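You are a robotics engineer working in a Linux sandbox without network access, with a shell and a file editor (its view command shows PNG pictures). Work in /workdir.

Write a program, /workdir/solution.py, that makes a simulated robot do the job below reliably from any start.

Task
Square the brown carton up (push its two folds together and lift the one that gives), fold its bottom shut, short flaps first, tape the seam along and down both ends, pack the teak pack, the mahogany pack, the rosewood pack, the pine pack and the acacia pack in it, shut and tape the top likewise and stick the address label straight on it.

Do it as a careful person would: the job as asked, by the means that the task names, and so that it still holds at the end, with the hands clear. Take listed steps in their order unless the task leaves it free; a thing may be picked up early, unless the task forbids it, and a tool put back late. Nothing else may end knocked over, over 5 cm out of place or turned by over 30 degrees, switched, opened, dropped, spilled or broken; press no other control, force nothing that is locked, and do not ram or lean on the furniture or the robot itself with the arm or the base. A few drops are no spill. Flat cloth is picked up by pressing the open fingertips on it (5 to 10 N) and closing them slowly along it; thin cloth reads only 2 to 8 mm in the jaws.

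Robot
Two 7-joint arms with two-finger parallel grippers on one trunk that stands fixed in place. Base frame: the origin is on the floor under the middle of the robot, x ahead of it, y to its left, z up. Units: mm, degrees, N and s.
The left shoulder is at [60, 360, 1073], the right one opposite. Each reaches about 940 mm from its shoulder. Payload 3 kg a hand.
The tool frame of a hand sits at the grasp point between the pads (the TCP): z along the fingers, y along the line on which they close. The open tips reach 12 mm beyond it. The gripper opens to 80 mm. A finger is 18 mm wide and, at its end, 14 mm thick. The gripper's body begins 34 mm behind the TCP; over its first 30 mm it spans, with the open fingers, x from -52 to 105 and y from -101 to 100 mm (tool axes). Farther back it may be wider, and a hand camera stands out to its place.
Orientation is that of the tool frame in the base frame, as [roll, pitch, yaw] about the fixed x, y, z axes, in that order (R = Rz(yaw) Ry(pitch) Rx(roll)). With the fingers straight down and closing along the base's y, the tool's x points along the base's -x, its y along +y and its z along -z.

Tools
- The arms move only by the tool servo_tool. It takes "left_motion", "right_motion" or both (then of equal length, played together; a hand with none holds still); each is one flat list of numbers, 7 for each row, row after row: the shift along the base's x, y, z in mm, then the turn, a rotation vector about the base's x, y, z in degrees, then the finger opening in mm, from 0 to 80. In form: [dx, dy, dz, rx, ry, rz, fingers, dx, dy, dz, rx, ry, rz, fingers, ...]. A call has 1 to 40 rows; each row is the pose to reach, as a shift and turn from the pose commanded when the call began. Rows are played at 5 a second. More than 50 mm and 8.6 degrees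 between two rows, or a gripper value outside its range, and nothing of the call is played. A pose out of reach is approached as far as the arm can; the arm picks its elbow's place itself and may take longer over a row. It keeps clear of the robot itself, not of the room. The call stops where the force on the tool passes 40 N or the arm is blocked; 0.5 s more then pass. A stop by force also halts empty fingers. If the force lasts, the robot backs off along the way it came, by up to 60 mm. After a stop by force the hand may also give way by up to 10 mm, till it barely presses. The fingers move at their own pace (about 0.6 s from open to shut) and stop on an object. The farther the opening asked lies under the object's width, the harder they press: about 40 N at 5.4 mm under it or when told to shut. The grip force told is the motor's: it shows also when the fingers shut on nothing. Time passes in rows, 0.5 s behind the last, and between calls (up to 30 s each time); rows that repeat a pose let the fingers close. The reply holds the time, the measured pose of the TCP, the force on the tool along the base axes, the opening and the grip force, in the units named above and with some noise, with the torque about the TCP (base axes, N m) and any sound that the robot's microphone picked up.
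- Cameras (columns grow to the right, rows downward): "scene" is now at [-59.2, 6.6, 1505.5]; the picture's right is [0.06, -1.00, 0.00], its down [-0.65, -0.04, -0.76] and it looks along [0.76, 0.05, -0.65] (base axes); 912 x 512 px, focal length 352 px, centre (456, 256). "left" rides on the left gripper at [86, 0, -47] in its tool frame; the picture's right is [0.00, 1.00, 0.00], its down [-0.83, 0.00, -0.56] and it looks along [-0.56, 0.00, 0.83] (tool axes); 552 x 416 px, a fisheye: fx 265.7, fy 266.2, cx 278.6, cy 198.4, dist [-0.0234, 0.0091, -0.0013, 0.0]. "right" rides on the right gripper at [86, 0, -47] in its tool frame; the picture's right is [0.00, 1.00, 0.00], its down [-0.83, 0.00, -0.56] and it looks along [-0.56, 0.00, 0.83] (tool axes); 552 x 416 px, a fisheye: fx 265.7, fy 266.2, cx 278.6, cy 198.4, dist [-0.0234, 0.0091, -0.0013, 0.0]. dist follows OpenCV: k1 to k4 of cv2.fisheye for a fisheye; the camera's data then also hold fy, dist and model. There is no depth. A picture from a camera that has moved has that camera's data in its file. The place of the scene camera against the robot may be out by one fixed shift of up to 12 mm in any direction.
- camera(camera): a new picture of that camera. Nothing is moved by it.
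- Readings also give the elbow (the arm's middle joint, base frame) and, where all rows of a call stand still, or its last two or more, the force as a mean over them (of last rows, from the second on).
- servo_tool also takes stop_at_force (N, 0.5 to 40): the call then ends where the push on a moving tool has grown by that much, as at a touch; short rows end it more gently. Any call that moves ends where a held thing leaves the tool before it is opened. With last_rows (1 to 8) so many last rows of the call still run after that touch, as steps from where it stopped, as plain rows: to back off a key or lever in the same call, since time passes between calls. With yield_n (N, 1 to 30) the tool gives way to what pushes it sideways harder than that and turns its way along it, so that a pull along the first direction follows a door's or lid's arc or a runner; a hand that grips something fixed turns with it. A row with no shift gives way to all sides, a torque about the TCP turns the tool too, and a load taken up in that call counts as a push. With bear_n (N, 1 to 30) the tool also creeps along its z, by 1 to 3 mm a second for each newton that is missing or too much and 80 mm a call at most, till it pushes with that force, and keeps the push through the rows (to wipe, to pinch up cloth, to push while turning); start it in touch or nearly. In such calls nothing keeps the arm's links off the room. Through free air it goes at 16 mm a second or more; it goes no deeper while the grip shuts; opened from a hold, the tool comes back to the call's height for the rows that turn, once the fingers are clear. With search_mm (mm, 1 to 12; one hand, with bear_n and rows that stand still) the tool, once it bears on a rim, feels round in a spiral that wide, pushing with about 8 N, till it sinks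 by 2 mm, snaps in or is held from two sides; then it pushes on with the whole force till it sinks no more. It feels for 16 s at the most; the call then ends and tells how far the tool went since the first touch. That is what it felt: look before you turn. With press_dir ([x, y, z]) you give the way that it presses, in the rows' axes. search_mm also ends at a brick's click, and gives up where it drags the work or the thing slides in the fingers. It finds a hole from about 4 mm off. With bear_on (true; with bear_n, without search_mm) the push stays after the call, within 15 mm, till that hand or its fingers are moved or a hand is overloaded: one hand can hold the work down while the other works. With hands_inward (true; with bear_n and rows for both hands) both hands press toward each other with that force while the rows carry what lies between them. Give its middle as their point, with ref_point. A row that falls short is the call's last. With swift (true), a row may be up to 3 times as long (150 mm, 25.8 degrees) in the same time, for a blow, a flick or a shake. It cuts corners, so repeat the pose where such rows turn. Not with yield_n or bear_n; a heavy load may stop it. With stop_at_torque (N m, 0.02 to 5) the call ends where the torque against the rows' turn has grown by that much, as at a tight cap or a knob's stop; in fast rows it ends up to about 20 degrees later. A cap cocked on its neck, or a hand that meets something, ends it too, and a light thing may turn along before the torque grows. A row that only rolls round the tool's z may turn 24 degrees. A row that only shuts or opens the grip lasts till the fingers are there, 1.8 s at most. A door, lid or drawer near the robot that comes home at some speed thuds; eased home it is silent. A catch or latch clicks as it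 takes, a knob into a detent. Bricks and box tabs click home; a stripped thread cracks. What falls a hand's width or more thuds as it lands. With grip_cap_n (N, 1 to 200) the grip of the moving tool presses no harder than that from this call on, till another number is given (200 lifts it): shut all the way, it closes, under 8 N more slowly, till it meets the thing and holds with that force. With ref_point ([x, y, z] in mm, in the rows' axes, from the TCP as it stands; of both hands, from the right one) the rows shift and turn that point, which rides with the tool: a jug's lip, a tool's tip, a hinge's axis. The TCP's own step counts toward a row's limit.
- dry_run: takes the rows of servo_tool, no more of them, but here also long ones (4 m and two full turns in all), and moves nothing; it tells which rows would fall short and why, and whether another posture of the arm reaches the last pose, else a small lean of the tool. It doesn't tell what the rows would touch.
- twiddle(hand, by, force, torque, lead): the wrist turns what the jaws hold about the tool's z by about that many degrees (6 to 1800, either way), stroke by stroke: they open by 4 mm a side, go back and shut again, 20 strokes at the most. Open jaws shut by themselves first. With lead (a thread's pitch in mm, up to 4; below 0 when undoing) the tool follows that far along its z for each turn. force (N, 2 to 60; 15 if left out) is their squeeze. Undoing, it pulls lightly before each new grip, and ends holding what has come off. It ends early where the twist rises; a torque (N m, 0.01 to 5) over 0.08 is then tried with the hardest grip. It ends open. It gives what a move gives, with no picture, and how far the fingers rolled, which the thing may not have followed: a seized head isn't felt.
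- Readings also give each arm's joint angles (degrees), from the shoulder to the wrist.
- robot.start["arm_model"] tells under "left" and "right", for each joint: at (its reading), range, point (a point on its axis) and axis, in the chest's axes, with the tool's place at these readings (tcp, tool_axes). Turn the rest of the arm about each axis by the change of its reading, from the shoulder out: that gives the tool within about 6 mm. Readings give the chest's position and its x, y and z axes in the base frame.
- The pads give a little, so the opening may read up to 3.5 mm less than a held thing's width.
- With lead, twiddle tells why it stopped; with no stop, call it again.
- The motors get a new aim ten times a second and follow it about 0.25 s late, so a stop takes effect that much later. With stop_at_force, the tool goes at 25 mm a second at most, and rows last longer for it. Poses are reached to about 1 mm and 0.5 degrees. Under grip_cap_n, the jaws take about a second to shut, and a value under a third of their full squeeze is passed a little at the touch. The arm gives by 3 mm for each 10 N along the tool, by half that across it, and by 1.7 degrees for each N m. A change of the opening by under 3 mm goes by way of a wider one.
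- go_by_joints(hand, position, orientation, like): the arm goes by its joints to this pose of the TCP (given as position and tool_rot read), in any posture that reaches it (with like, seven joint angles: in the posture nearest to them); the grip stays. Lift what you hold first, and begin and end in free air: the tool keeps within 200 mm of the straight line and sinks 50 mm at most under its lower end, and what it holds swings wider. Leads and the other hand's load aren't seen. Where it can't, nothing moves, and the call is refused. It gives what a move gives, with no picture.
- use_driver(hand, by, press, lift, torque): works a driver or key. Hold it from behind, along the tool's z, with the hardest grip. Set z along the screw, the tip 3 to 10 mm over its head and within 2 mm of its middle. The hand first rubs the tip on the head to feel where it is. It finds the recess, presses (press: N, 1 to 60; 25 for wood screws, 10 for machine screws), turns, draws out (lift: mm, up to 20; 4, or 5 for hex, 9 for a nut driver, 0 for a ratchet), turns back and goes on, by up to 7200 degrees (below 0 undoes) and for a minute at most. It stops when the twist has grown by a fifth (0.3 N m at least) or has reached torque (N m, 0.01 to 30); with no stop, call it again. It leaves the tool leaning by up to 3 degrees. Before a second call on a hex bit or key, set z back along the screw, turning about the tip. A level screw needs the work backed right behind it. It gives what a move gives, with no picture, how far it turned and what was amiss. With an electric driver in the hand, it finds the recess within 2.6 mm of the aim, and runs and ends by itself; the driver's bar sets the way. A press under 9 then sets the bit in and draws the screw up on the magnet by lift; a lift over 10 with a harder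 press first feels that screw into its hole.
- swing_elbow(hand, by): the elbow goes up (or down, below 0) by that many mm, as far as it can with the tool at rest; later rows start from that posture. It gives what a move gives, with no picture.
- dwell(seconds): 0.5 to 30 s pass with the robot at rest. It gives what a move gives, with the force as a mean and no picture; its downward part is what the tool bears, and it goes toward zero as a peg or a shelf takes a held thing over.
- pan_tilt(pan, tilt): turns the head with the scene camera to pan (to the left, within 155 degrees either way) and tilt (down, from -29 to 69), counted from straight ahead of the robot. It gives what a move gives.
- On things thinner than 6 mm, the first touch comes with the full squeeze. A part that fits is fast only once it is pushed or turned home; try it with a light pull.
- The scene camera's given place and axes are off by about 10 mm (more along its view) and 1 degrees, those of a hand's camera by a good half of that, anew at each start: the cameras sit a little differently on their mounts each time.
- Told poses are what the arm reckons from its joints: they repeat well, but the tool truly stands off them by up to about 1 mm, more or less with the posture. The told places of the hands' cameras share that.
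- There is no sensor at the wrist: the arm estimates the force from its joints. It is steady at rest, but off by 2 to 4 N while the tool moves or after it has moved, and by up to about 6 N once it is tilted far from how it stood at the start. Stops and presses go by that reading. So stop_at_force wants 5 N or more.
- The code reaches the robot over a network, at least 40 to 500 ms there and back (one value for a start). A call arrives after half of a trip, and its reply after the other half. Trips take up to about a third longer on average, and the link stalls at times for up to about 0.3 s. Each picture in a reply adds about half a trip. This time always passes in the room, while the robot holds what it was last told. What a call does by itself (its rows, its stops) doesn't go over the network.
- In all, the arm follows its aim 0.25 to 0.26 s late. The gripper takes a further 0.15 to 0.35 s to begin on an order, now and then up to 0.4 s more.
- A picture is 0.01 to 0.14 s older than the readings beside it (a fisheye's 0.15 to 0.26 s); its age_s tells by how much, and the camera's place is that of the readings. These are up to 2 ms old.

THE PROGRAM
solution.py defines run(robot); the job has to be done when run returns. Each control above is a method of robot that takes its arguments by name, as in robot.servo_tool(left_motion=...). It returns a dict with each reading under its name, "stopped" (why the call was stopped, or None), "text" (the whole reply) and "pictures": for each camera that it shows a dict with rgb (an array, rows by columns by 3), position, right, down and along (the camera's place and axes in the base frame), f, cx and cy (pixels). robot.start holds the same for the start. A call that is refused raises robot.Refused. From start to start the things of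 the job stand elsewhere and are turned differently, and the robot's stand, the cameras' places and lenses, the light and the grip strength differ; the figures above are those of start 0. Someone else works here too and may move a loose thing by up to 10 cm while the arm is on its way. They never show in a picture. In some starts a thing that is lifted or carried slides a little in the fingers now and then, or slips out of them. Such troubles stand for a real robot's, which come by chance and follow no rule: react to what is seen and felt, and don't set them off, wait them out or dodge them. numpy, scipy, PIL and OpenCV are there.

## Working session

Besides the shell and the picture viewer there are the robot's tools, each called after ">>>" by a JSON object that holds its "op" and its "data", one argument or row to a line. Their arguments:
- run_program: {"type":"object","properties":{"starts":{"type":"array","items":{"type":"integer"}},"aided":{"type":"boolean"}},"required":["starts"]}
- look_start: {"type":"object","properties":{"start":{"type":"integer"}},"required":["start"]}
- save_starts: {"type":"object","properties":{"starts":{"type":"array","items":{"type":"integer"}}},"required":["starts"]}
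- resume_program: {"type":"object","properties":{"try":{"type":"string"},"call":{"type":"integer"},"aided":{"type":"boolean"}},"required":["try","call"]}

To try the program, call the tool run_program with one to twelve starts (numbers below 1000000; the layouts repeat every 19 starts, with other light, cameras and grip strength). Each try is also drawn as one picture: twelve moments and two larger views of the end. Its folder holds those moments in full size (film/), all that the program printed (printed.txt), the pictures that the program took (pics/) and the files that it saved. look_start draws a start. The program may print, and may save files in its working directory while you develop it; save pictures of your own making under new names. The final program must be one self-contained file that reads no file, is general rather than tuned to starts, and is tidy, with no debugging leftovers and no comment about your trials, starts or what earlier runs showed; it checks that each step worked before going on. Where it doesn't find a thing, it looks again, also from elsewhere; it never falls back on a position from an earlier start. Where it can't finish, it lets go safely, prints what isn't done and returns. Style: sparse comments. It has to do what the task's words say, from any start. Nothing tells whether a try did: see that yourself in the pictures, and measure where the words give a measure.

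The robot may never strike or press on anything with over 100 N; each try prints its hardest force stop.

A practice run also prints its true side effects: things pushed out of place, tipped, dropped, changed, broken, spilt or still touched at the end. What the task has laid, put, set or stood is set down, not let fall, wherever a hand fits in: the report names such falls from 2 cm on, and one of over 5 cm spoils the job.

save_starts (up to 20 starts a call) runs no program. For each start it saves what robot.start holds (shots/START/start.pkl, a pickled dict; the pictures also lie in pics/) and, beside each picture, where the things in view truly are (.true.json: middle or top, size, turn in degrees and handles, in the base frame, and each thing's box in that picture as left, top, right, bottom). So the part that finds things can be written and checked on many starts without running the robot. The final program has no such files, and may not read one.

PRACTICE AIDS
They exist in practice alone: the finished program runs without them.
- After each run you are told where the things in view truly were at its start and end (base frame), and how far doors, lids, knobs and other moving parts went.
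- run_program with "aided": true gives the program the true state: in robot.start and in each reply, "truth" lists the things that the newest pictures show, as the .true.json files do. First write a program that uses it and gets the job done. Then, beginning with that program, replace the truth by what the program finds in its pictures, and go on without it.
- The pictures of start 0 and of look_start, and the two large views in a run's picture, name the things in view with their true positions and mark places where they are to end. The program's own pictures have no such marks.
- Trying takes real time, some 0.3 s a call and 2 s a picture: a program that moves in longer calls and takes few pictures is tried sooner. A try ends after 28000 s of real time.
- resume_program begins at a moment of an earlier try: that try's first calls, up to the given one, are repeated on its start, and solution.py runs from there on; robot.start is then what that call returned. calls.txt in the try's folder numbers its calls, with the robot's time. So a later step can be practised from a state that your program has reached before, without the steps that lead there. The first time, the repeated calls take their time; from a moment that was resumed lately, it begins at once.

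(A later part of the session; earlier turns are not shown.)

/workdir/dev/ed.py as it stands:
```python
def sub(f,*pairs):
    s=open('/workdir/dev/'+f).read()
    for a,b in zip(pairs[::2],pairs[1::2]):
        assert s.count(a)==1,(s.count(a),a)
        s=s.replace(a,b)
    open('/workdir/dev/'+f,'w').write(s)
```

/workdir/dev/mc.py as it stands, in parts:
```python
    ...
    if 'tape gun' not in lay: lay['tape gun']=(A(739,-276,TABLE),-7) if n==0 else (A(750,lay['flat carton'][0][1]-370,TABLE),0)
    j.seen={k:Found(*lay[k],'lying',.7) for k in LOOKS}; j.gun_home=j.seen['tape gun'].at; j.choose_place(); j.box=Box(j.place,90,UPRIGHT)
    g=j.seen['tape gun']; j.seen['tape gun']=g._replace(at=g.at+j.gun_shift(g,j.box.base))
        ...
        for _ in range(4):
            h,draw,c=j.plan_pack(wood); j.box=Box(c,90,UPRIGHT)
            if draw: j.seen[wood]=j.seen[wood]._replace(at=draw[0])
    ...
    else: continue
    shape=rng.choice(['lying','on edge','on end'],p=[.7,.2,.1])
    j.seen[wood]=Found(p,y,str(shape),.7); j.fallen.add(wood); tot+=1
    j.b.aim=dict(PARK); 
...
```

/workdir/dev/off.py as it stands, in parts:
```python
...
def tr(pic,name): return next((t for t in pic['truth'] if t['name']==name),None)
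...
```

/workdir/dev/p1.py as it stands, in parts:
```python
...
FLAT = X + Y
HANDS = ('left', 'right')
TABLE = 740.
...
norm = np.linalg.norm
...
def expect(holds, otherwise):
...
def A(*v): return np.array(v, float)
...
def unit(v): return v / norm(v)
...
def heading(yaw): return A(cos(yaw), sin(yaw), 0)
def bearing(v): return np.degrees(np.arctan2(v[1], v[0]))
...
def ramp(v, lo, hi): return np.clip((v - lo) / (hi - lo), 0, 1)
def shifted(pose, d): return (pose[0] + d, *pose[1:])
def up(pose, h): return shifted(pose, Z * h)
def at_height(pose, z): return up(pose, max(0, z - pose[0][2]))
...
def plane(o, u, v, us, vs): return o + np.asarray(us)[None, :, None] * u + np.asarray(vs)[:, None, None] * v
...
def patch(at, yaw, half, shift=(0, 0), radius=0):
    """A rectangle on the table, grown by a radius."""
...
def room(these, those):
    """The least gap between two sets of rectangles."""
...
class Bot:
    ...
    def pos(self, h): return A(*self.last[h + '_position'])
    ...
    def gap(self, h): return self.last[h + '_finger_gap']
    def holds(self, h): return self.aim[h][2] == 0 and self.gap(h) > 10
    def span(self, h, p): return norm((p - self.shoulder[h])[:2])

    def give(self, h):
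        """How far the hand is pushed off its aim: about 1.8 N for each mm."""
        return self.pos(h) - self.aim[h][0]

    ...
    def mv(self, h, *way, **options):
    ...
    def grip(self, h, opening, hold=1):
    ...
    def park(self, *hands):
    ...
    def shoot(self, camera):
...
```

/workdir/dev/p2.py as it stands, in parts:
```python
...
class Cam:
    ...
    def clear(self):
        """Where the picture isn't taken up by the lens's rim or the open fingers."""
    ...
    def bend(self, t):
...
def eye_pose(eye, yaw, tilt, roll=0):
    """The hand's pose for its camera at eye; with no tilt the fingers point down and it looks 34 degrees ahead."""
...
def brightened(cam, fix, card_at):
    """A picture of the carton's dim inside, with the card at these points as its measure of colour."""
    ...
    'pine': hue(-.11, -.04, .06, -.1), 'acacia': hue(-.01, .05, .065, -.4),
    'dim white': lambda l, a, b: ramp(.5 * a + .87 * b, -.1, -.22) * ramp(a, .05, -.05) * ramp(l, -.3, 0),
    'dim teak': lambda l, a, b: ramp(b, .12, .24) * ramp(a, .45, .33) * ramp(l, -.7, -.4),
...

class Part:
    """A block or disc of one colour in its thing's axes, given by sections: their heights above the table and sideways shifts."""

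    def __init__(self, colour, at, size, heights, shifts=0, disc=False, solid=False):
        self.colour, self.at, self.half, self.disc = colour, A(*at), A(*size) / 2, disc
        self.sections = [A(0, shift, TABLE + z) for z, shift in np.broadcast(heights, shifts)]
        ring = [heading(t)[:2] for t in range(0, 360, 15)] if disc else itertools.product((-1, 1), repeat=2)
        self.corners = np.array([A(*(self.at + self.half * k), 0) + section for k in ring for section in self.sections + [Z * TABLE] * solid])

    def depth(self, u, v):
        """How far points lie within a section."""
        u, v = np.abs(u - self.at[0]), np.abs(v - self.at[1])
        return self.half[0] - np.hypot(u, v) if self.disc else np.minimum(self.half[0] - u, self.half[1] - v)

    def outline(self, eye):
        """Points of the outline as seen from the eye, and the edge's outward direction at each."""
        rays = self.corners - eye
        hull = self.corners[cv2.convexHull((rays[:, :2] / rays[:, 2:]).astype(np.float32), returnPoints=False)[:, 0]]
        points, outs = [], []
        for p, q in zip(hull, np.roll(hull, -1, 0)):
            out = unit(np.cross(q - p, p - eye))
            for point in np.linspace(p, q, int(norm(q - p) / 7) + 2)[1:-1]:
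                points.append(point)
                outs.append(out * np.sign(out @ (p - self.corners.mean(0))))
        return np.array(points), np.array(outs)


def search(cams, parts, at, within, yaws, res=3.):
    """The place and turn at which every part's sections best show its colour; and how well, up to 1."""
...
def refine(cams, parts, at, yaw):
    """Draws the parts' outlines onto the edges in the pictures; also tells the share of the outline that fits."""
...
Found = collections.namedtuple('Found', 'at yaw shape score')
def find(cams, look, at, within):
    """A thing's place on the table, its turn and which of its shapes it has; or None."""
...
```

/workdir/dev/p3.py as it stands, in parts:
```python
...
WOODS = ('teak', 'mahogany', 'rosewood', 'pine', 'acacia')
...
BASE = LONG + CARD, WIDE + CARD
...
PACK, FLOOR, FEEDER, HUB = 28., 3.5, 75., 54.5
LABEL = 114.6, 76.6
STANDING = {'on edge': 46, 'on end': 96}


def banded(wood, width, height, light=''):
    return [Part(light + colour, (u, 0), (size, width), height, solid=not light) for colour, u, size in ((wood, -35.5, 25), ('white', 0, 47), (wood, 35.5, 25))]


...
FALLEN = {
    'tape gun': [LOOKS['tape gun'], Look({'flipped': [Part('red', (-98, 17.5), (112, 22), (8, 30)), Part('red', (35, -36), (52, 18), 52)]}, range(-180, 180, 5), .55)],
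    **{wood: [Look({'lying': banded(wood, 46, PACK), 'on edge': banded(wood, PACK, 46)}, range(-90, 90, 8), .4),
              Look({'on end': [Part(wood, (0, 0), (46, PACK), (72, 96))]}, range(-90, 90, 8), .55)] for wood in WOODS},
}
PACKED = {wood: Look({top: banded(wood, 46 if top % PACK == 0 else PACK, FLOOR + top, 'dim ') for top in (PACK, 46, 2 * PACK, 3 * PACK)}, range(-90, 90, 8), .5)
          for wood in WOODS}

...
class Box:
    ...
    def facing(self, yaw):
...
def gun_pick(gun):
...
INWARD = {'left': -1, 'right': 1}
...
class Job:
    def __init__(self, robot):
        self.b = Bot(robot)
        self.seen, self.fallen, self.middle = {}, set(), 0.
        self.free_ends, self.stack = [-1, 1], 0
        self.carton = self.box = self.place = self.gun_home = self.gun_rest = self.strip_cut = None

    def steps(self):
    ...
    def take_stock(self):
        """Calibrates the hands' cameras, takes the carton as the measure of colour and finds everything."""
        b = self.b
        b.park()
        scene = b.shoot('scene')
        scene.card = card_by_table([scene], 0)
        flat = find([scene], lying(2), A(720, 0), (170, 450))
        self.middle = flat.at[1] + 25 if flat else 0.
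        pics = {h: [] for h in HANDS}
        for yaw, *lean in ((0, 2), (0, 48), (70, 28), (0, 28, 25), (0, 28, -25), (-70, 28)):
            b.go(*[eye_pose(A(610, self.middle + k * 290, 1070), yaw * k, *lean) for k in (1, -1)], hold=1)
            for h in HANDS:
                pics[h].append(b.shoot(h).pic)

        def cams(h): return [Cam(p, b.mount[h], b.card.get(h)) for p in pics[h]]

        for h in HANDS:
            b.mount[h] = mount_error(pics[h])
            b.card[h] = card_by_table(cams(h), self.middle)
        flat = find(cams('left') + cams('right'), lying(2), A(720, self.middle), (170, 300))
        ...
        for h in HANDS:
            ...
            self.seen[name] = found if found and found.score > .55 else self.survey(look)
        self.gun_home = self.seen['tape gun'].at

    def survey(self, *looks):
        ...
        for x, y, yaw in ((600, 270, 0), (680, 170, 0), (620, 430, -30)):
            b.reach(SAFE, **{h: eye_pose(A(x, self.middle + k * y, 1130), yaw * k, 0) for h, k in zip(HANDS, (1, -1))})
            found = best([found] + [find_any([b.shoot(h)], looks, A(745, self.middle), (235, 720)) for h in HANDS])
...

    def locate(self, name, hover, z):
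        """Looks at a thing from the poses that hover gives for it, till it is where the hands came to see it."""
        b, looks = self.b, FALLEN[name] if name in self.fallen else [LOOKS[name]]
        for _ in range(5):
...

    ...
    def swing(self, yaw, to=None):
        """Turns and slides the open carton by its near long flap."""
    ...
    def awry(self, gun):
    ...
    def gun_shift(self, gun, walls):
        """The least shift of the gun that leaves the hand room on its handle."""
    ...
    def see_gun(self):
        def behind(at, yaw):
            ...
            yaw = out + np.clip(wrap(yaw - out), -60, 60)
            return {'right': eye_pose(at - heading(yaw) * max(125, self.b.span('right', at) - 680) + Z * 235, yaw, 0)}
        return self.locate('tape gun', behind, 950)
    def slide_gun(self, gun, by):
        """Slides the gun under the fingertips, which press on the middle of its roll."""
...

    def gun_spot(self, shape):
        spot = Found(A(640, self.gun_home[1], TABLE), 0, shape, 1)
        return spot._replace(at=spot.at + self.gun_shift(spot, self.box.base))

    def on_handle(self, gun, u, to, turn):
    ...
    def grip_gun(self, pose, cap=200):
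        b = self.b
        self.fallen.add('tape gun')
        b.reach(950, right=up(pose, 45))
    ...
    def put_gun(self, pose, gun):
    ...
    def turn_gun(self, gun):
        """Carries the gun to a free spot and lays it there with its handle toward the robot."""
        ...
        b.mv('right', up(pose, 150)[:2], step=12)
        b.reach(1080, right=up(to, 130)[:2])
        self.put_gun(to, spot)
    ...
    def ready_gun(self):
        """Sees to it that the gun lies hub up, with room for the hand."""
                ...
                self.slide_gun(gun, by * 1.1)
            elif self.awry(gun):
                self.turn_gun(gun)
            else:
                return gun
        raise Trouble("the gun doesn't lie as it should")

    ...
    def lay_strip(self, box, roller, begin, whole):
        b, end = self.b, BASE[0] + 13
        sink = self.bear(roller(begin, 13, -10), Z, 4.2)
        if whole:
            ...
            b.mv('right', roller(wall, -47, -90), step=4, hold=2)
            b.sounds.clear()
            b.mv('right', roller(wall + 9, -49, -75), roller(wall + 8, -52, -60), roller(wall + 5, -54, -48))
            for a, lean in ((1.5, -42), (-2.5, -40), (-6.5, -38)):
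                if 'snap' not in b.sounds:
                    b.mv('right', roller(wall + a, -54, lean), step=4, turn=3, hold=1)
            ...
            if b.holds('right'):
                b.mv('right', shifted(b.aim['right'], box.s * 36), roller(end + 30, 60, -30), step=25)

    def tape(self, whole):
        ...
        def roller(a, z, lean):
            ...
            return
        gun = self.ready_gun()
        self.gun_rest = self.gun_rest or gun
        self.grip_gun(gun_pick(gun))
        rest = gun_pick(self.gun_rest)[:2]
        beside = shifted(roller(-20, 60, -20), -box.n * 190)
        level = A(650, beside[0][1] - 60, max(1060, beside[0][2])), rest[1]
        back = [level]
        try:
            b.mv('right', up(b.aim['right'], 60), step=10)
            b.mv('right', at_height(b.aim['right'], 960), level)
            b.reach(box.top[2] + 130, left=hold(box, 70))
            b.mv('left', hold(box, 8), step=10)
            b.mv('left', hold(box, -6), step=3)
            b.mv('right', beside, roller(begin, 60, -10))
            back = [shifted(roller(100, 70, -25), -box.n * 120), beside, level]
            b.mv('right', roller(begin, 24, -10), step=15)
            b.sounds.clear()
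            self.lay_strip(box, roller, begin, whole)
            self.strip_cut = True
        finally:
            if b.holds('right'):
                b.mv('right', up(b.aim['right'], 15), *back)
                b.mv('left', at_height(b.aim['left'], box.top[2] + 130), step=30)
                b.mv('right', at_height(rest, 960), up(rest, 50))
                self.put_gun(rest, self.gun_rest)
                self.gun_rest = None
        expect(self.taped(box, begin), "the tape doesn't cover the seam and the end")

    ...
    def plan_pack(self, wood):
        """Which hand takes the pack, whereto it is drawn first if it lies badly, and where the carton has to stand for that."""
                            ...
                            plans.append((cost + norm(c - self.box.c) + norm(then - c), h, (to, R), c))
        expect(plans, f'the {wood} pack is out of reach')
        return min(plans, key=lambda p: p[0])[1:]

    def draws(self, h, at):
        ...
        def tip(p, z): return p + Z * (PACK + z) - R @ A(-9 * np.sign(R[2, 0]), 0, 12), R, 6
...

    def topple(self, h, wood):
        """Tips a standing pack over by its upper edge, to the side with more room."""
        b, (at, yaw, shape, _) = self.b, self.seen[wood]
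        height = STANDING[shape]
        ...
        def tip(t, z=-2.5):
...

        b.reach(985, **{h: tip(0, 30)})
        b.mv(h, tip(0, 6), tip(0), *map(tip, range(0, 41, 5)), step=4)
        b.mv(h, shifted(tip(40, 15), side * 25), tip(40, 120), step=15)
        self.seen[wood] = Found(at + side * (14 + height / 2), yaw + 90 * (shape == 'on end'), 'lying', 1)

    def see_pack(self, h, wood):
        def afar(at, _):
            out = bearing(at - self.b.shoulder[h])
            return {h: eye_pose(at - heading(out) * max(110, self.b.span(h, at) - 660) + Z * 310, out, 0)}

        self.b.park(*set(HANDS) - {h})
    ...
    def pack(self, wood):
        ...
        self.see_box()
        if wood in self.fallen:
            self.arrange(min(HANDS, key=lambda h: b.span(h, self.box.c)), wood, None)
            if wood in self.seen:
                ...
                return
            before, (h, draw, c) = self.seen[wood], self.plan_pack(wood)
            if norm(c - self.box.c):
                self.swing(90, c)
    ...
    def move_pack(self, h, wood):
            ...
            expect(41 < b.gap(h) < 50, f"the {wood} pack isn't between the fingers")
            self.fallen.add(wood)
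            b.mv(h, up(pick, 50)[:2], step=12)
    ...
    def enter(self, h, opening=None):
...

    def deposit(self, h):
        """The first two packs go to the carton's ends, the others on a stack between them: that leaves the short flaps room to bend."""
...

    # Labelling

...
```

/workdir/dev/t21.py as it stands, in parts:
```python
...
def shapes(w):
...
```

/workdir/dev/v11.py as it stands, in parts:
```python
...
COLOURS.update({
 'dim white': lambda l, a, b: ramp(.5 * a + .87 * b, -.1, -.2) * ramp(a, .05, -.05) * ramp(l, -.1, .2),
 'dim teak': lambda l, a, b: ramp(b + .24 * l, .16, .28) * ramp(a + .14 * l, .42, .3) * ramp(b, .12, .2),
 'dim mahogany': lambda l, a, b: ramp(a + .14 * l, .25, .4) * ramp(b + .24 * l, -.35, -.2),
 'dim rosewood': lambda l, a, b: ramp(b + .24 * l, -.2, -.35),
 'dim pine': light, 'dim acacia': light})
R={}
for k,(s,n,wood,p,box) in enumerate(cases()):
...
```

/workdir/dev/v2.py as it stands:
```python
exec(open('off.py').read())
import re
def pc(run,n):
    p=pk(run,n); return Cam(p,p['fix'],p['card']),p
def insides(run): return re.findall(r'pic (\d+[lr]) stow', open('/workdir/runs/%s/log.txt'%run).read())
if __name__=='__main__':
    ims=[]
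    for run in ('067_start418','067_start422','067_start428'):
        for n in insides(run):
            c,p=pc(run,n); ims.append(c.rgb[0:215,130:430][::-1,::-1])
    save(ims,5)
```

```bash
cd /workdir/dev; cp p1.py p1.b5; cp p2.py p2.b5; cat > edit1.py <<'E'
from ed import sub
sub('p1.py', """    def give(self, h):""", """    def nearer(self, h, p, span):
        return p - unit((p - self.shoulder[h]) * FLAT) * max(0, self.span(h, p) - span)

    def give(self, h):""")
s=open('p2.py').read(); a=s.index("    'dim white'"); b=s.index("}\n\n\nclass Part")
s=s[:a]+"""    'dim white': lambda l, a, b: ramp(.5 * a + .87 * b, -.1, -.2) * ramp(a, .05, -.05) * ramp(l, -.1, .2),
    'dim teak': lambda l, a, b: ramp(b + .24 * l, .16, .28) * ramp(a + .14 * l, .42, .3) * ramp(b, .12, .2),
    'dim mahogany': lambda l, a, b: ramp(a + .14 * l, .25, .4) * ramp(b + .24 * l, -.35, -.2),
    'dim rosewood': lambda l, a, b: ramp(b + .24 * l, -.2, -.35),
    **dict.fromkeys(('dim pine', 'dim acacia'), lambda l, a, b: ramp(b + .24 * l, .05, .12) * ramp(l, 0, .3) * ramp(b, .24, .14)),
"""+s[b:]
open('p2.py','w').write(s)
sub('p3.py',
"STANDING = {'on edge': 46, 'on end': 96}", "STANDING = {'on edge': 46, 'on end': 96, 'propped': 48}",
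"""def banded(wood, width, height, light=''):
    return [Part(light + colour, (u, 0), (size, width), height, solid=not light)""", """def banded(wood, width, height, light='', solid=True):
    return [Part(light + colour, (u, 0), (size, width), height, solid=solid)""",
"""'on edge': banded(wood, PACK, 46)}, range(-90, 90, 8), .4),""", """'on edge': banded(wood, PACK, 46), 'propped': banded(wood, 46, 48, solid=False)}, range(-90, 90, 8), .4),""",
"""FLOOR + top, 'dim ') for top in (PACK, 46, 2 * PACK, 3 * PACK)}, range(-90, 90, 8), .5)
          for wood in WOODS}""", """FLOOR + top, 'dim ', False) for top in (PACK, 46, 2 * PACK, 3 * PACK)},
                     range(-90, 90, 8), .5) for wood in WOODS}""",
"""        self.seen, self.fallen, self.middle = {}, set(), 0.
        self.free_ends, self.stack = [-1, 1], 0
        self.carton = self.box = self.place = self.gun_home = self.gun_rest = self.strip_cut = None
""", """        self.seen, self.lifted, self.packed, self.middle = {}, set(), [], 0.
        self.carton = self.box = self.place = self.gun_home = self.strip_cut = None
""",
"self.gun_home = self.seen['tape gun'].at", "self.gun_home = self.seen['tape gun']",
"eye_pose(A(x, self.middle + k * y, 1130), yaw * k, 0)", "eye_pose(b.nearer(h, A(x, self.middle + k * y, 1130), 650), yaw * k, 0)",
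"FALLEN[name] if name in self.fallen", "FALLEN[name] if name in self.lifted",
"eye_pose(at - heading(yaw) * max(125, self.b.span('right', at) - 680) + Z * 235, yaw, 0)}", "eye_pose(self.b.nearer('right', at - heading(yaw) * 125 + Z * 235, 680), yaw, 0)}",
"""    def gun_spot(self, shape):
        spot = Found(A(640, self.gun_home[1], TABLE), 0, shape, 1)
        return spot._replace(at=spot.at + self.gun_shift(spot, self.box.base))
""", """    def roomy(self, gun):
        return gun._replace(at=gun.at + self.gun_shift(gun, self.box.base))

    def gun_spot(self, shape):
        return self.roomy(Found(A(640, self.gun_home.at[1], TABLE), 0, shape, 1))
""",
"self.fallen.add('tape gun')", "self.lifted.add('tape gun')",
"""        b.reach(1080, right=up(to, 130)[:2])""", """        b.mv('right', (b.nearer('right', b.aim['right'][0], 740),))
        b.reach(self.box.top[2] + 130, right=up(to, 130)[:2])""",
"""                b.mv('right', shifted(b.aim['right'], box.s * 36), roller(end + 30, 60, -30), step=25)""",
"""                b.mv('right', shifted(b.aim['right'], box.s * 30), roller(end + 22, 45, -28), shifted(roller(40, 55, -25), -box.n * 110))""",
"""        gun = self.ready_gun()
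        self.gun_rest = self.gun_rest or gun
        self.grip_gun(gun_pick(gun))
        rest = gun_pick(self.gun_rest)[:2]
        beside = shifted(roller(-20, 60, -20), -box.n * 190)
        level = A(650, beside[0][1] - 60, max(1060, beside[0][2])), rest[1]
        back = [level]
        try:
            b.mv('right', up(b.aim['right'], 60), step=10)
            b.mv('right', at_height(b.aim['right'], 960), level)
""", """        pick, home = gun_pick(self.ready_gun()), self.roomy(self.gun_home)
        rest, beside = gun_pick(home)[:2], shifted(roller(0, 40, -20), -box.n * 170)
        level = A(650, box.c[1] - 250, TABLE + 120), rest[1]
        back = []
        self.grip_gun(pick)
        try:
            b.mv('right', up(pick, 60)[:2], step=10)
            b.mv('right', at_height(pick, level[0][2])[:2], (A(pick[0][0], *level[0][1:]),), level, step=30)
""",
"""            b.mv('right', beside, roller(begin, 60, -10))
            back = [shifted(roller(100, 70, -25), -box.n * 120), beside, level]
""", """            back = [beside, level]
            b.mv('right', beside, roller(begin, 40, -10))
""",
"""                b.mv('right', up(b.aim['right'], 15), *back)
                b.mv('left', at_height(b.aim['left'], box.top[2] + 130), step=30)
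                b.mv('right', at_height(rest, 960), up(rest, 50))
                self.put_gun(rest, self.gun_rest)
                self.gun_rest = None
""", """                b.mv('right', at_height(b.aim['right'], (back or [level])[0][0][2] - 10), *back)
                b.mv('left', at_height(b.aim['left'], box.top[2] + 130), step=30)
                b.mv('right', at_height(rest, level[0][2]), up(rest, 50), step=30)
                self.put_gun(rest, home)
            else:
                self.seen['tape gun'] = home._replace(at=b.pos('right') * FLAT + X * 40 + Z * TABLE)
""",
"""        if self.awry(gun):
            gun = self.ready_gun()
        if norm(self.gun_home - gun.at) > 25:
            self.slide_gun(gun, self.gun_home - gun.at)
""", """        if self.awry(gun) or norm(self.gun_home.at - gun.at) > 150:
            self.turn_gun(self.ready_gun())
            gun = self.see_gun()
        if norm(self.gun_home.at - gun.at) > 25:
            self.slide_gun(gun, self.gun_home.at - gun.at)
""",
"""        expect(plans, f'the {wood} pack is out of reach')
        return min(plans, key=lambda p: p[0])[1:]
""", """        return min(plans, key=lambda p: p[0])[1:] if plans else None
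""",
"""    def topple(self, h, wood):
        \"\"\"Tips a standing pack over by its upper edge, to the side with more room.\"\"\"
""", """    def shunt(self, wood):
        \"\"\"Pushes a pack that lies close to the carton's left end away with the carton itself.\"\"\"
        c, found = self.box.c, self.seen[wood]
        ahead, left, _ = found.at - c
        expect(abs(ahead) < 100 and 0 < left < 260, f'the {wood} pack is out of reach')
        self.swing(90, c + Y * 130)
        self.seen[wood] = found._replace(at=found.at + Y * (285 - left))
        self.swing(90, c)

    def topple(self, h, wood):
        \"\"\"Tips a standing pack over by its upper edge, or pushes a propped one down, to the side with more room.\"\"\"
""",
"""        b.reach(985, **{h: tip(0, 30)})
        b.mv(h, tip(0, 6), tip(0), *map(tip, range(0, 41, 5)), step=4)
        b.mv(h, shifted(tip(40, 15), side * 25), tip(40, 120), step=15)
""", """        way = [tip(0, 30), tip(0, 6), *map(tip, range(0, 41, 5))]
        if shape == 'propped':
            way = [shifted(tip(0, z - height), side * a) for a, z in ((-70, 80), (-70, PACK + 6), (10, PACK + 6))]
        b.reach(985, **{h: way[0]})
        b.mv(h, *way, step=4)
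        b.mv(h, shifted(up(way[-1], 18), side * 25), up(way[-1], 120), step=15)
""",
"""            out = bearing(at - self.b.shoulder[h])
            return {h: eye_pose(at - heading(out) * max(110, self.b.span(h, at) - 660) + Z * 310, out, 0)}
""", """            return {h: eye_pose(self.b.nearer(h, at + Z * 310, min(660, self.b.span(h, at) - 110)), bearing(at - self.b.shoulder[h]), 0)}
""",
"        if wood in self.fallen:", "        if wood in self.lifted:",
"""            before, (h, draw, c) = self.seen[wood], self.plan_pack(wood)
            if norm""", """            before, plan = self.seen[wood], self.plan_pack(wood)
            if not plan:
                self.shunt(wood)
                continue
            h, draw, c = plan
            if norm""",
"self.fallen.add(wood)", "self.lifted.add(wood)",
)
s=open('p3.py').read(); a=s.index("    def deposit(self, h):"); b=s.index("    # Labelling")
s=s[:a]+'''    def stack(self):
        return max((top for a, top in self.packed if abs(a) < 44), default=0)

    def free_ends(self, h):
        return [end * INWARD[h] for end in (-1, 1) if not self.stack() and all(a * end < 44 for a, _ in self.packed)]

    def deposit(self, h):
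        """The first two packs go to the carton's ends, the others on a stack between them: that leaves the short flaps room to bend."""
        b, inside = self.b, functools.partial(self.inside, h)
        end = next(iter(self.free_ends(h)), 0)
        a, low = (0, 26, -21)[end], max(34, FLOOR + 25 + self.stack())
        with contextlib.suppress(Trouble):
            b.mv(h, inside(0, max(70, low + 12)), inside(a, low + 12), step=12, hold=1)
            b.mv(h, inside(a, low), step=4, hold=1)
        held = b.holds(h)
        b.grip(h, 58)
        if end and held:
            b.mv(h, inside(a, 55))
            self.shove(h, end, 73, 26.5, 34)
        b.mv(h, inside(0, b.aim[h][0][2] - TABLE + 2), inside(0, 235), step=30)
        return Found(inside(95 * end, 0)[0], self.box.yaw + 90, self.stack() + PACK, held)

    def shove(self, h, end, reach, off, z):
        """Pushes a pack toward an end with a finger's back, so far from the middle."""
        b, inside = self.b, functools.partial(self.inside, h, off=off)
        back, on = (-19, min(17, reach - 14)) if end > 0 else (26, -min(19, reach - 14))
        with contextlib.suppress(Trouble):
            b.mv(h, inside(back, z + 21, 0), step=20, hold=2)
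            b.mv(h, inside(back, z), inside(on, z), step=8)
            b.mv(h, *[inside(on, z, np.clip(2 * (reach - 14 - abs(on)), 0, opening)) for opening in (20, 40, 60, 72, 80)], hold=2)
        b.mv(h, inside(0, z + 2, min(60, b.aim[h][2])))

    def see_inside(self, h, wood):
        b, box, over = self.b, self.box.facing(90), self.inside(h, 0, 235, 80)
        b.park(*set(HANDS) - {h})
        if norm(b.aim[h][0] - over[0]) > 5:
            b.reach(975, **{h: over})
        cam = brightened(b.shoot(h), b.mount[h], plane(box.c + Z * 7, box.s, box.n, range(-115, 116, 5), range(-20, 81, 5)))
        found = find([cam], PACKED[wood], box.c, (70, 105))
        if found and all(abs((found.at - box.c) @ box.s - a) > 15 or top != found.shape for a, top in self.packed):
            return found

    def arrange(self, h, wood, laid=None):
        """Looks for a pack in the carton and, as far as the hand gets at it, sets it in its place; laid is where it was let go of."""
        b, box, inside = self.b, self.box.facing(90), functools.partial(self.inside, h)
        for tries in range(4, -1, -1):
            found = self.see_inside(h, wood)
            if not (found or laid):
                return
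            at, yaw, top, _ = found or laid
            u, a, n = heading(yaw), (at - box.c) @ box.s * INWARD[h], (at - box.c) @ box.n
            half, end, off = 48 * abs(u @ box.s) + 23 * abs(u @ box.n), 1 if a > 0 else -1, np.clip(n, 22, 31)
            placed = abs(a) < 14 and top == self.stack() + PACK and not self.free_ends(h) and laid and laid.score
            if placed or abs(a) - half > 65 or not (found and tries):
                break
            along = (a + (off - n) * np.tan(np.radians(box.yaw + 90 - yaw)) * -INWARD[h]) if abs(u @ box.s) < .45 else 99
            if -34 < along < 39 and abs(n - off) < 38 and top % PACK == 0:
                laid = self.regrip(h, np.clip(along, -21, 26), off, max(34, FLOOR + top - 3)) or found._replace(score=0)
            elif end in self.free_ends(h) or half > 40 and not self.stack():
                beside = room([patch(at, yaw, (48, 23))], [patch(inside(-19 if end > 0 else 26, 0)[0], box.yaw, (14, 9))]) > 2
                reach = (73 if half < 43 else 119 - 2 * half) if end in self.free_ends(h) else 26
                self.enter(h, 0)
                self.shove(h, end, reach, off, 34 if beside else FLOOR + top + 11)
                b.mv(h, inside(0, 235), step=30)
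                laid = found._replace(score=0)
            else:
                break
        self.packed.append((a * INWARD[h], top))
        del self.seen[wood]

    def regrip(self, h, a, off, z):
        b, inside = self.b, functools.partial(self.inside, h, off=off)
        self.enter(h, 80)
        with contextlib.suppress(Trouble):
            b.mv(h, inside(a, 118), inside(a, z), hold=1, stop_at_force=12)
            b.grip(h, 0, hold=3)
            expect(41 < b.gap(h) < 50, "the pack isn't between the fingers")
            b.mv(h, inside(a, max(z, FLOOR + 25 + self.stack()) + 14), step=8)
            return self.deposit(h)
        b.grip(h, 80)
        b.mv(h, inside(a, 118), inside(0, 118), inside(0, 235), step=20)

'''+s[b:]
s=s.replace("self.box.c)), wood, None)","self.box.c)), wood)")
open('p3.py','w').write(s)
E
python3 edit1.py; grep -n "fallen\|gun_rest\|free_ends\|\.stack" p3.py | cut -c1-140
```

```text
871:    def free_ends(self, h):
872:        return [end * INWARD[h] for end in (-1, 1) if not self.stack() and all(a * end < 44 for a, _ in self.packed)]
877:        end = next(iter(self.free_ends(h)), 0)
878:        a, low = (0, 26, -21)[end], max(34, FLOOR + 25 + self.stack())
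888:        return Found(inside(95 * end, 0)[0], self.box.yaw + 90, self.stack() + PACK, held)
920:            placed = abs(a) < 14 and top == self.stack() + PACK and not self.free_ends(h) and laid and laid.score
926:            elif end in self.free_ends(h) or half > 40 and not self.stack():
928:                reach = (73 if half < 43 else 119 - 2 * half) if end in self.free_ends(h) else 26
945:            b.mv(h, inside(a, max(z, FLOOR + 25 + self.stack()) + 14), step=8)
```

```bash
cd /workdir/dev; python3 - <<'E'
from ed import sub
sub('p3.py',
"""                b.mv('right', at_height(b.aim['right'], (back or [level])[0][0][2] - 10), *back)""", """                b.mv('right', up(b.aim['right'], 15), *back)""",
"""            u, a, n = heading(yaw), (at - box.c) @ box.s * INWARD[h], (at - box.c) @ box.n
""", """            u, a, n = heading(yaw), (at - box.c) @ inward, (at - box.c) @ box.n
""",
"""        b, box, inside = self.b, self.box.facing(90), functools.partial(self.inside, h)
        for tries in range(4, -1, -1):""", """        b, box, inside = self.b, self.box.facing(90), functools.partial(self.inside, h)
        inward = box.s * INWARD[h]
        for tries in range(4, -1, -1):""",
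"""(a + (off - n) * np.tan(np.radians(box.yaw + 90 - yaw)) * -INWARD[h]) if abs(u @ box.s) < .45 else 99""", """a + (off - n) * (u @ inward) / (u @ box.n) if half < 42 else np.inf""",
"(73 if half < 43 else 119 - 2 * half)", "(73 if half < 42 else 119 - 2 * half)",
"or half > 40 and not self.stack():", "or half >= 42 and not self.stack():",
"""            b.sounds.clear()
            self.lay_strip(box, roller, begin, whole)
            self.strip_cut = True
""", """            self.lay_strip(box, roller, begin, whole)
""",
"""        b, end = self.b, BASE[0] + 13
""", """        b, end, self.strip_begun = self.b, BASE[0] + 13, True
        b.sounds.clear()
""")
s=open('p3.py').read().replace('strip_cut','strip_begun'); open('p3.py','w').write(s)
sub('mc.py',"j.gun_home=j.seen['tape gun'].at","j.gun_home=j.seen['tape gun']","j.fallen.add","j.lifted.add","h,draw,c=j.plan_pack(wood);","h,draw,c=j.plan_pack(wood);","['lying','on edge','on end'],p=[.7,.2,.1]","['lying','on edge','on end','propped'],p=[.6,.2,.1,.1]")
E
(python3 scan2.py 0 1 2 3 4 5 6 7 8 9 > s1.txt 2>&1 &) ; python3 scan2.py 10 11 12 13 14 15 16 17 18 > s2.txt 2>&1; sleep 8; cat s1.txt s2.txt | grep -v '^$' | cut -c1-220 | grep -B1 '^ '
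cat > v13.py <<'E'
from v2 import *
run='068_start448'
for l in open('/workdir/runs/%s/log.txt'%run):
    m=re.match(r'  pic (\d+l) (locate|survey)',l)
    if m and 420<int(m.group(1)[:-1])<445:
        c,p=pc(run,m.group(1)); t=tr(p,'teak pack'); P=A(*t['centre'])
        for sh,parts in FALLEN['teak'][0].shapes.items():
            sc,at,yaw=search([c],parts,P,60,range(-90,90,8)); at,yaw,fit=refine([c],parts,at,yaw); print(m.group(1),sh,'%.2f %.2f'%(sc,fit),(at-P)[:2],round(yaw))
# does 'propped' steal flat or on-edge packs?
bad=tot=0
for run in [os.path.basename(d) for d in glob.glob('/workdir/runs/068_*')]:
    wood=None
    for l in open('/workdir/runs/%s/log.txt'%run):
        if l.startswith('STEP pack'): wood=l.split("'")[1]
        m=re.match(r'  pic (\d+[lr]) locate:\d+<see_pack',l)
        if m:
            c,p=pc(run,m.group(1)); t=tr(p,wood+' pack')
            if t and t['foot_top_z'][0]<741 and t['tilt']%90==0:
                f=find([c],FALLEN[wood][0],A(*t['centre']),40); tot+=1
                if not f or f.shape!={0:'lying',90:'on edge'}[t['tilt']%180]: bad+=1; print(run,m.group(1),wood,t['tilt'],f and f[2:])
print(bad,tot)
E
python3 v13.py
```

```text
L7 t=1340 place [675.  40.]
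  stand it bottom up 23s {'left': (0, 'q2')} 
--
L11 t=1467 place [675. -20.]
  tape the bottom's seam and one end 116s {'right': (4, 'q4')} 
  tape the bottom's other end 79s {'right': (4, 'q4')} 
--
L13 t=1433 place [675.  60.]
  tape the top's seam and one end 96s {'left': (1, 'q7')} 
431l lying 0.60 0.33 [1.4 1.7] 43
431l on edge 0.49 0.23 [0.6 2.1] 30
431l propped 0.55 0.60 [-2.7 -2.2] 43
436l lying 0.52 0.39 [9.4 9.9] 41
436l on edge 0.44 0.15 [  0.7 -12. ] 43
436l propped 0.49 0.50 [-6.6 -6.5] 43
068_start446 424l teak 0 ('propped', 0.7834464311599731)
068_start454 847l pine 0 ('propped', 0.7085229158401489)
068_start438 524l pine 0 ('propped', 0.5092867016792297)
3 71
```

```bash
cd /workdir/dev; cat > v14.py <<'E'
from v2 import *
out=[]
for run in [os.path.basename(d) for d in sorted(glob.glob('/workdir/runs/06[78]_*'))]:
    wood=None
    for l in open('/workdir/runs/%s/log.txt'%run):
        if l.startswith('STEP pack'): wood=l.split("'")[1]
        m=re.match(r'  pic (\d+[lr]) locate:\d+<see_pack',l)
        if m:
            c,p=pc(run,m.group(1)); t=tr(p,wood+' pack')
            if t and t['foot_top_z'][0]<741 and t['tilt']%180==0:
                r=[]
                for sh in ('lying','propped'):
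                    parts=FALLEN[wood][0].shapes[sh]; sc,at,yaw=search([c],parts,A(*t['centre']),25,range(-90,90,8)); r+=[sc,refine([c],parts,at,yaw)[2]]
                out.append(r)
                if r[3]>r[1]-.03 or r[1]<.5: print(run[-3:],m.group(1),wood,'%.2f '*4%tuple(r))
out=np.array(out); print(len(out),np.percentile(out[:,1],[0,5,50]).round(2).tolist(),np.percentile(out[:,0]-out[:,2],[0,5,50]).round(2).tolist())
E
python3 v14.py
```

```text
424 481l rosewood 0.86 0.60 0.81 0.65 
428 508r pine 0.70 0.63 0.65 0.63 
428 536r pine 0.71 0.68 0.68 0.67 
435 381l mahogany 0.81 0.54 0.76 0.57 
435 393l mahogany 0.86 0.52 0.81 0.55 
435 396l mahogany 0.87 0.54 0.80 0.55 
438 524l pine 0.56 0.55 0.51 0.57 
443 572l pine 0.76 0.49 0.69 0.48 
446 424l teak 0.83 0.69 0.78 0.70 
454 847l pine 0.69 0.63 0.71 0.72 
176 [0.49, 0.61, 0.73] [-0.03, -0.0, 0.05]
```

```bash
cd /workdir; ls; ls dev; wc -l dev/p1.py dev/p2.py dev/p3.py
```

```text
__pycache__
dev
pics
runs
shots
solution.py
start0
a.txt
aid.py
b.txt
box.py
c1.py
cards.pkl
cmp.py
dbg.py
drop.py
e1.py
e10.py
e11.py
e12.py
e13.py
e14.py
e15.py
e16.py
e17.py
e18.py
e19.py
e2.py
e20.py
e21.py
e22.py
e23.py
e3.py
e4.py
e5.py
e6.py
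e7.py
e8.py
e9.py
ed.py
edit1.py
f1.py
f2.py
f3.py
f4.py
f5.py
f6.py
f7.py
g1.py
g2.py
gp.py
gun.py
job.py
kin.py
last.sh
last2.sh
layouts.pkl
lg.sh
lib0.py
lib1.py
mc.py
mk.sh
mk2.sh
mkr.py
mock.py
mont.py
off.py
p1.b2
p1.b5
p1.bak
p1.py
p2.b2
p2.b3
p2.b4
p2.b5
p2.bak
p2.py
p3.b2
p3.b3
p3.b4
p3.b5
p3.bak
p3.py
p3.r062
pp.sh
s1.txt
s2.txt
scan.py
scan2.py
see.py
sim.py
sq.py
study.py
t1.py
t10.py
t11.py
t12.py
t13.py
t14.py
t15.py
t16.py
t2.py
t20.py
t21.py
t22.py
t3.py
t4.py
t5.py
t6.py
t7.py
t8.py
t9.py
tools.py
v1.py
v10.py
v11.py
v12.py
v13.py
v14.py
v2.py
v3.py
v4.py
v5.py
v6.py
v7.py
v8.py
v9.py
x1.py
x2.py
  218 dev/p1.py
  242 dev/p2.py
 1021 dev/p3.py
 1481 total
```

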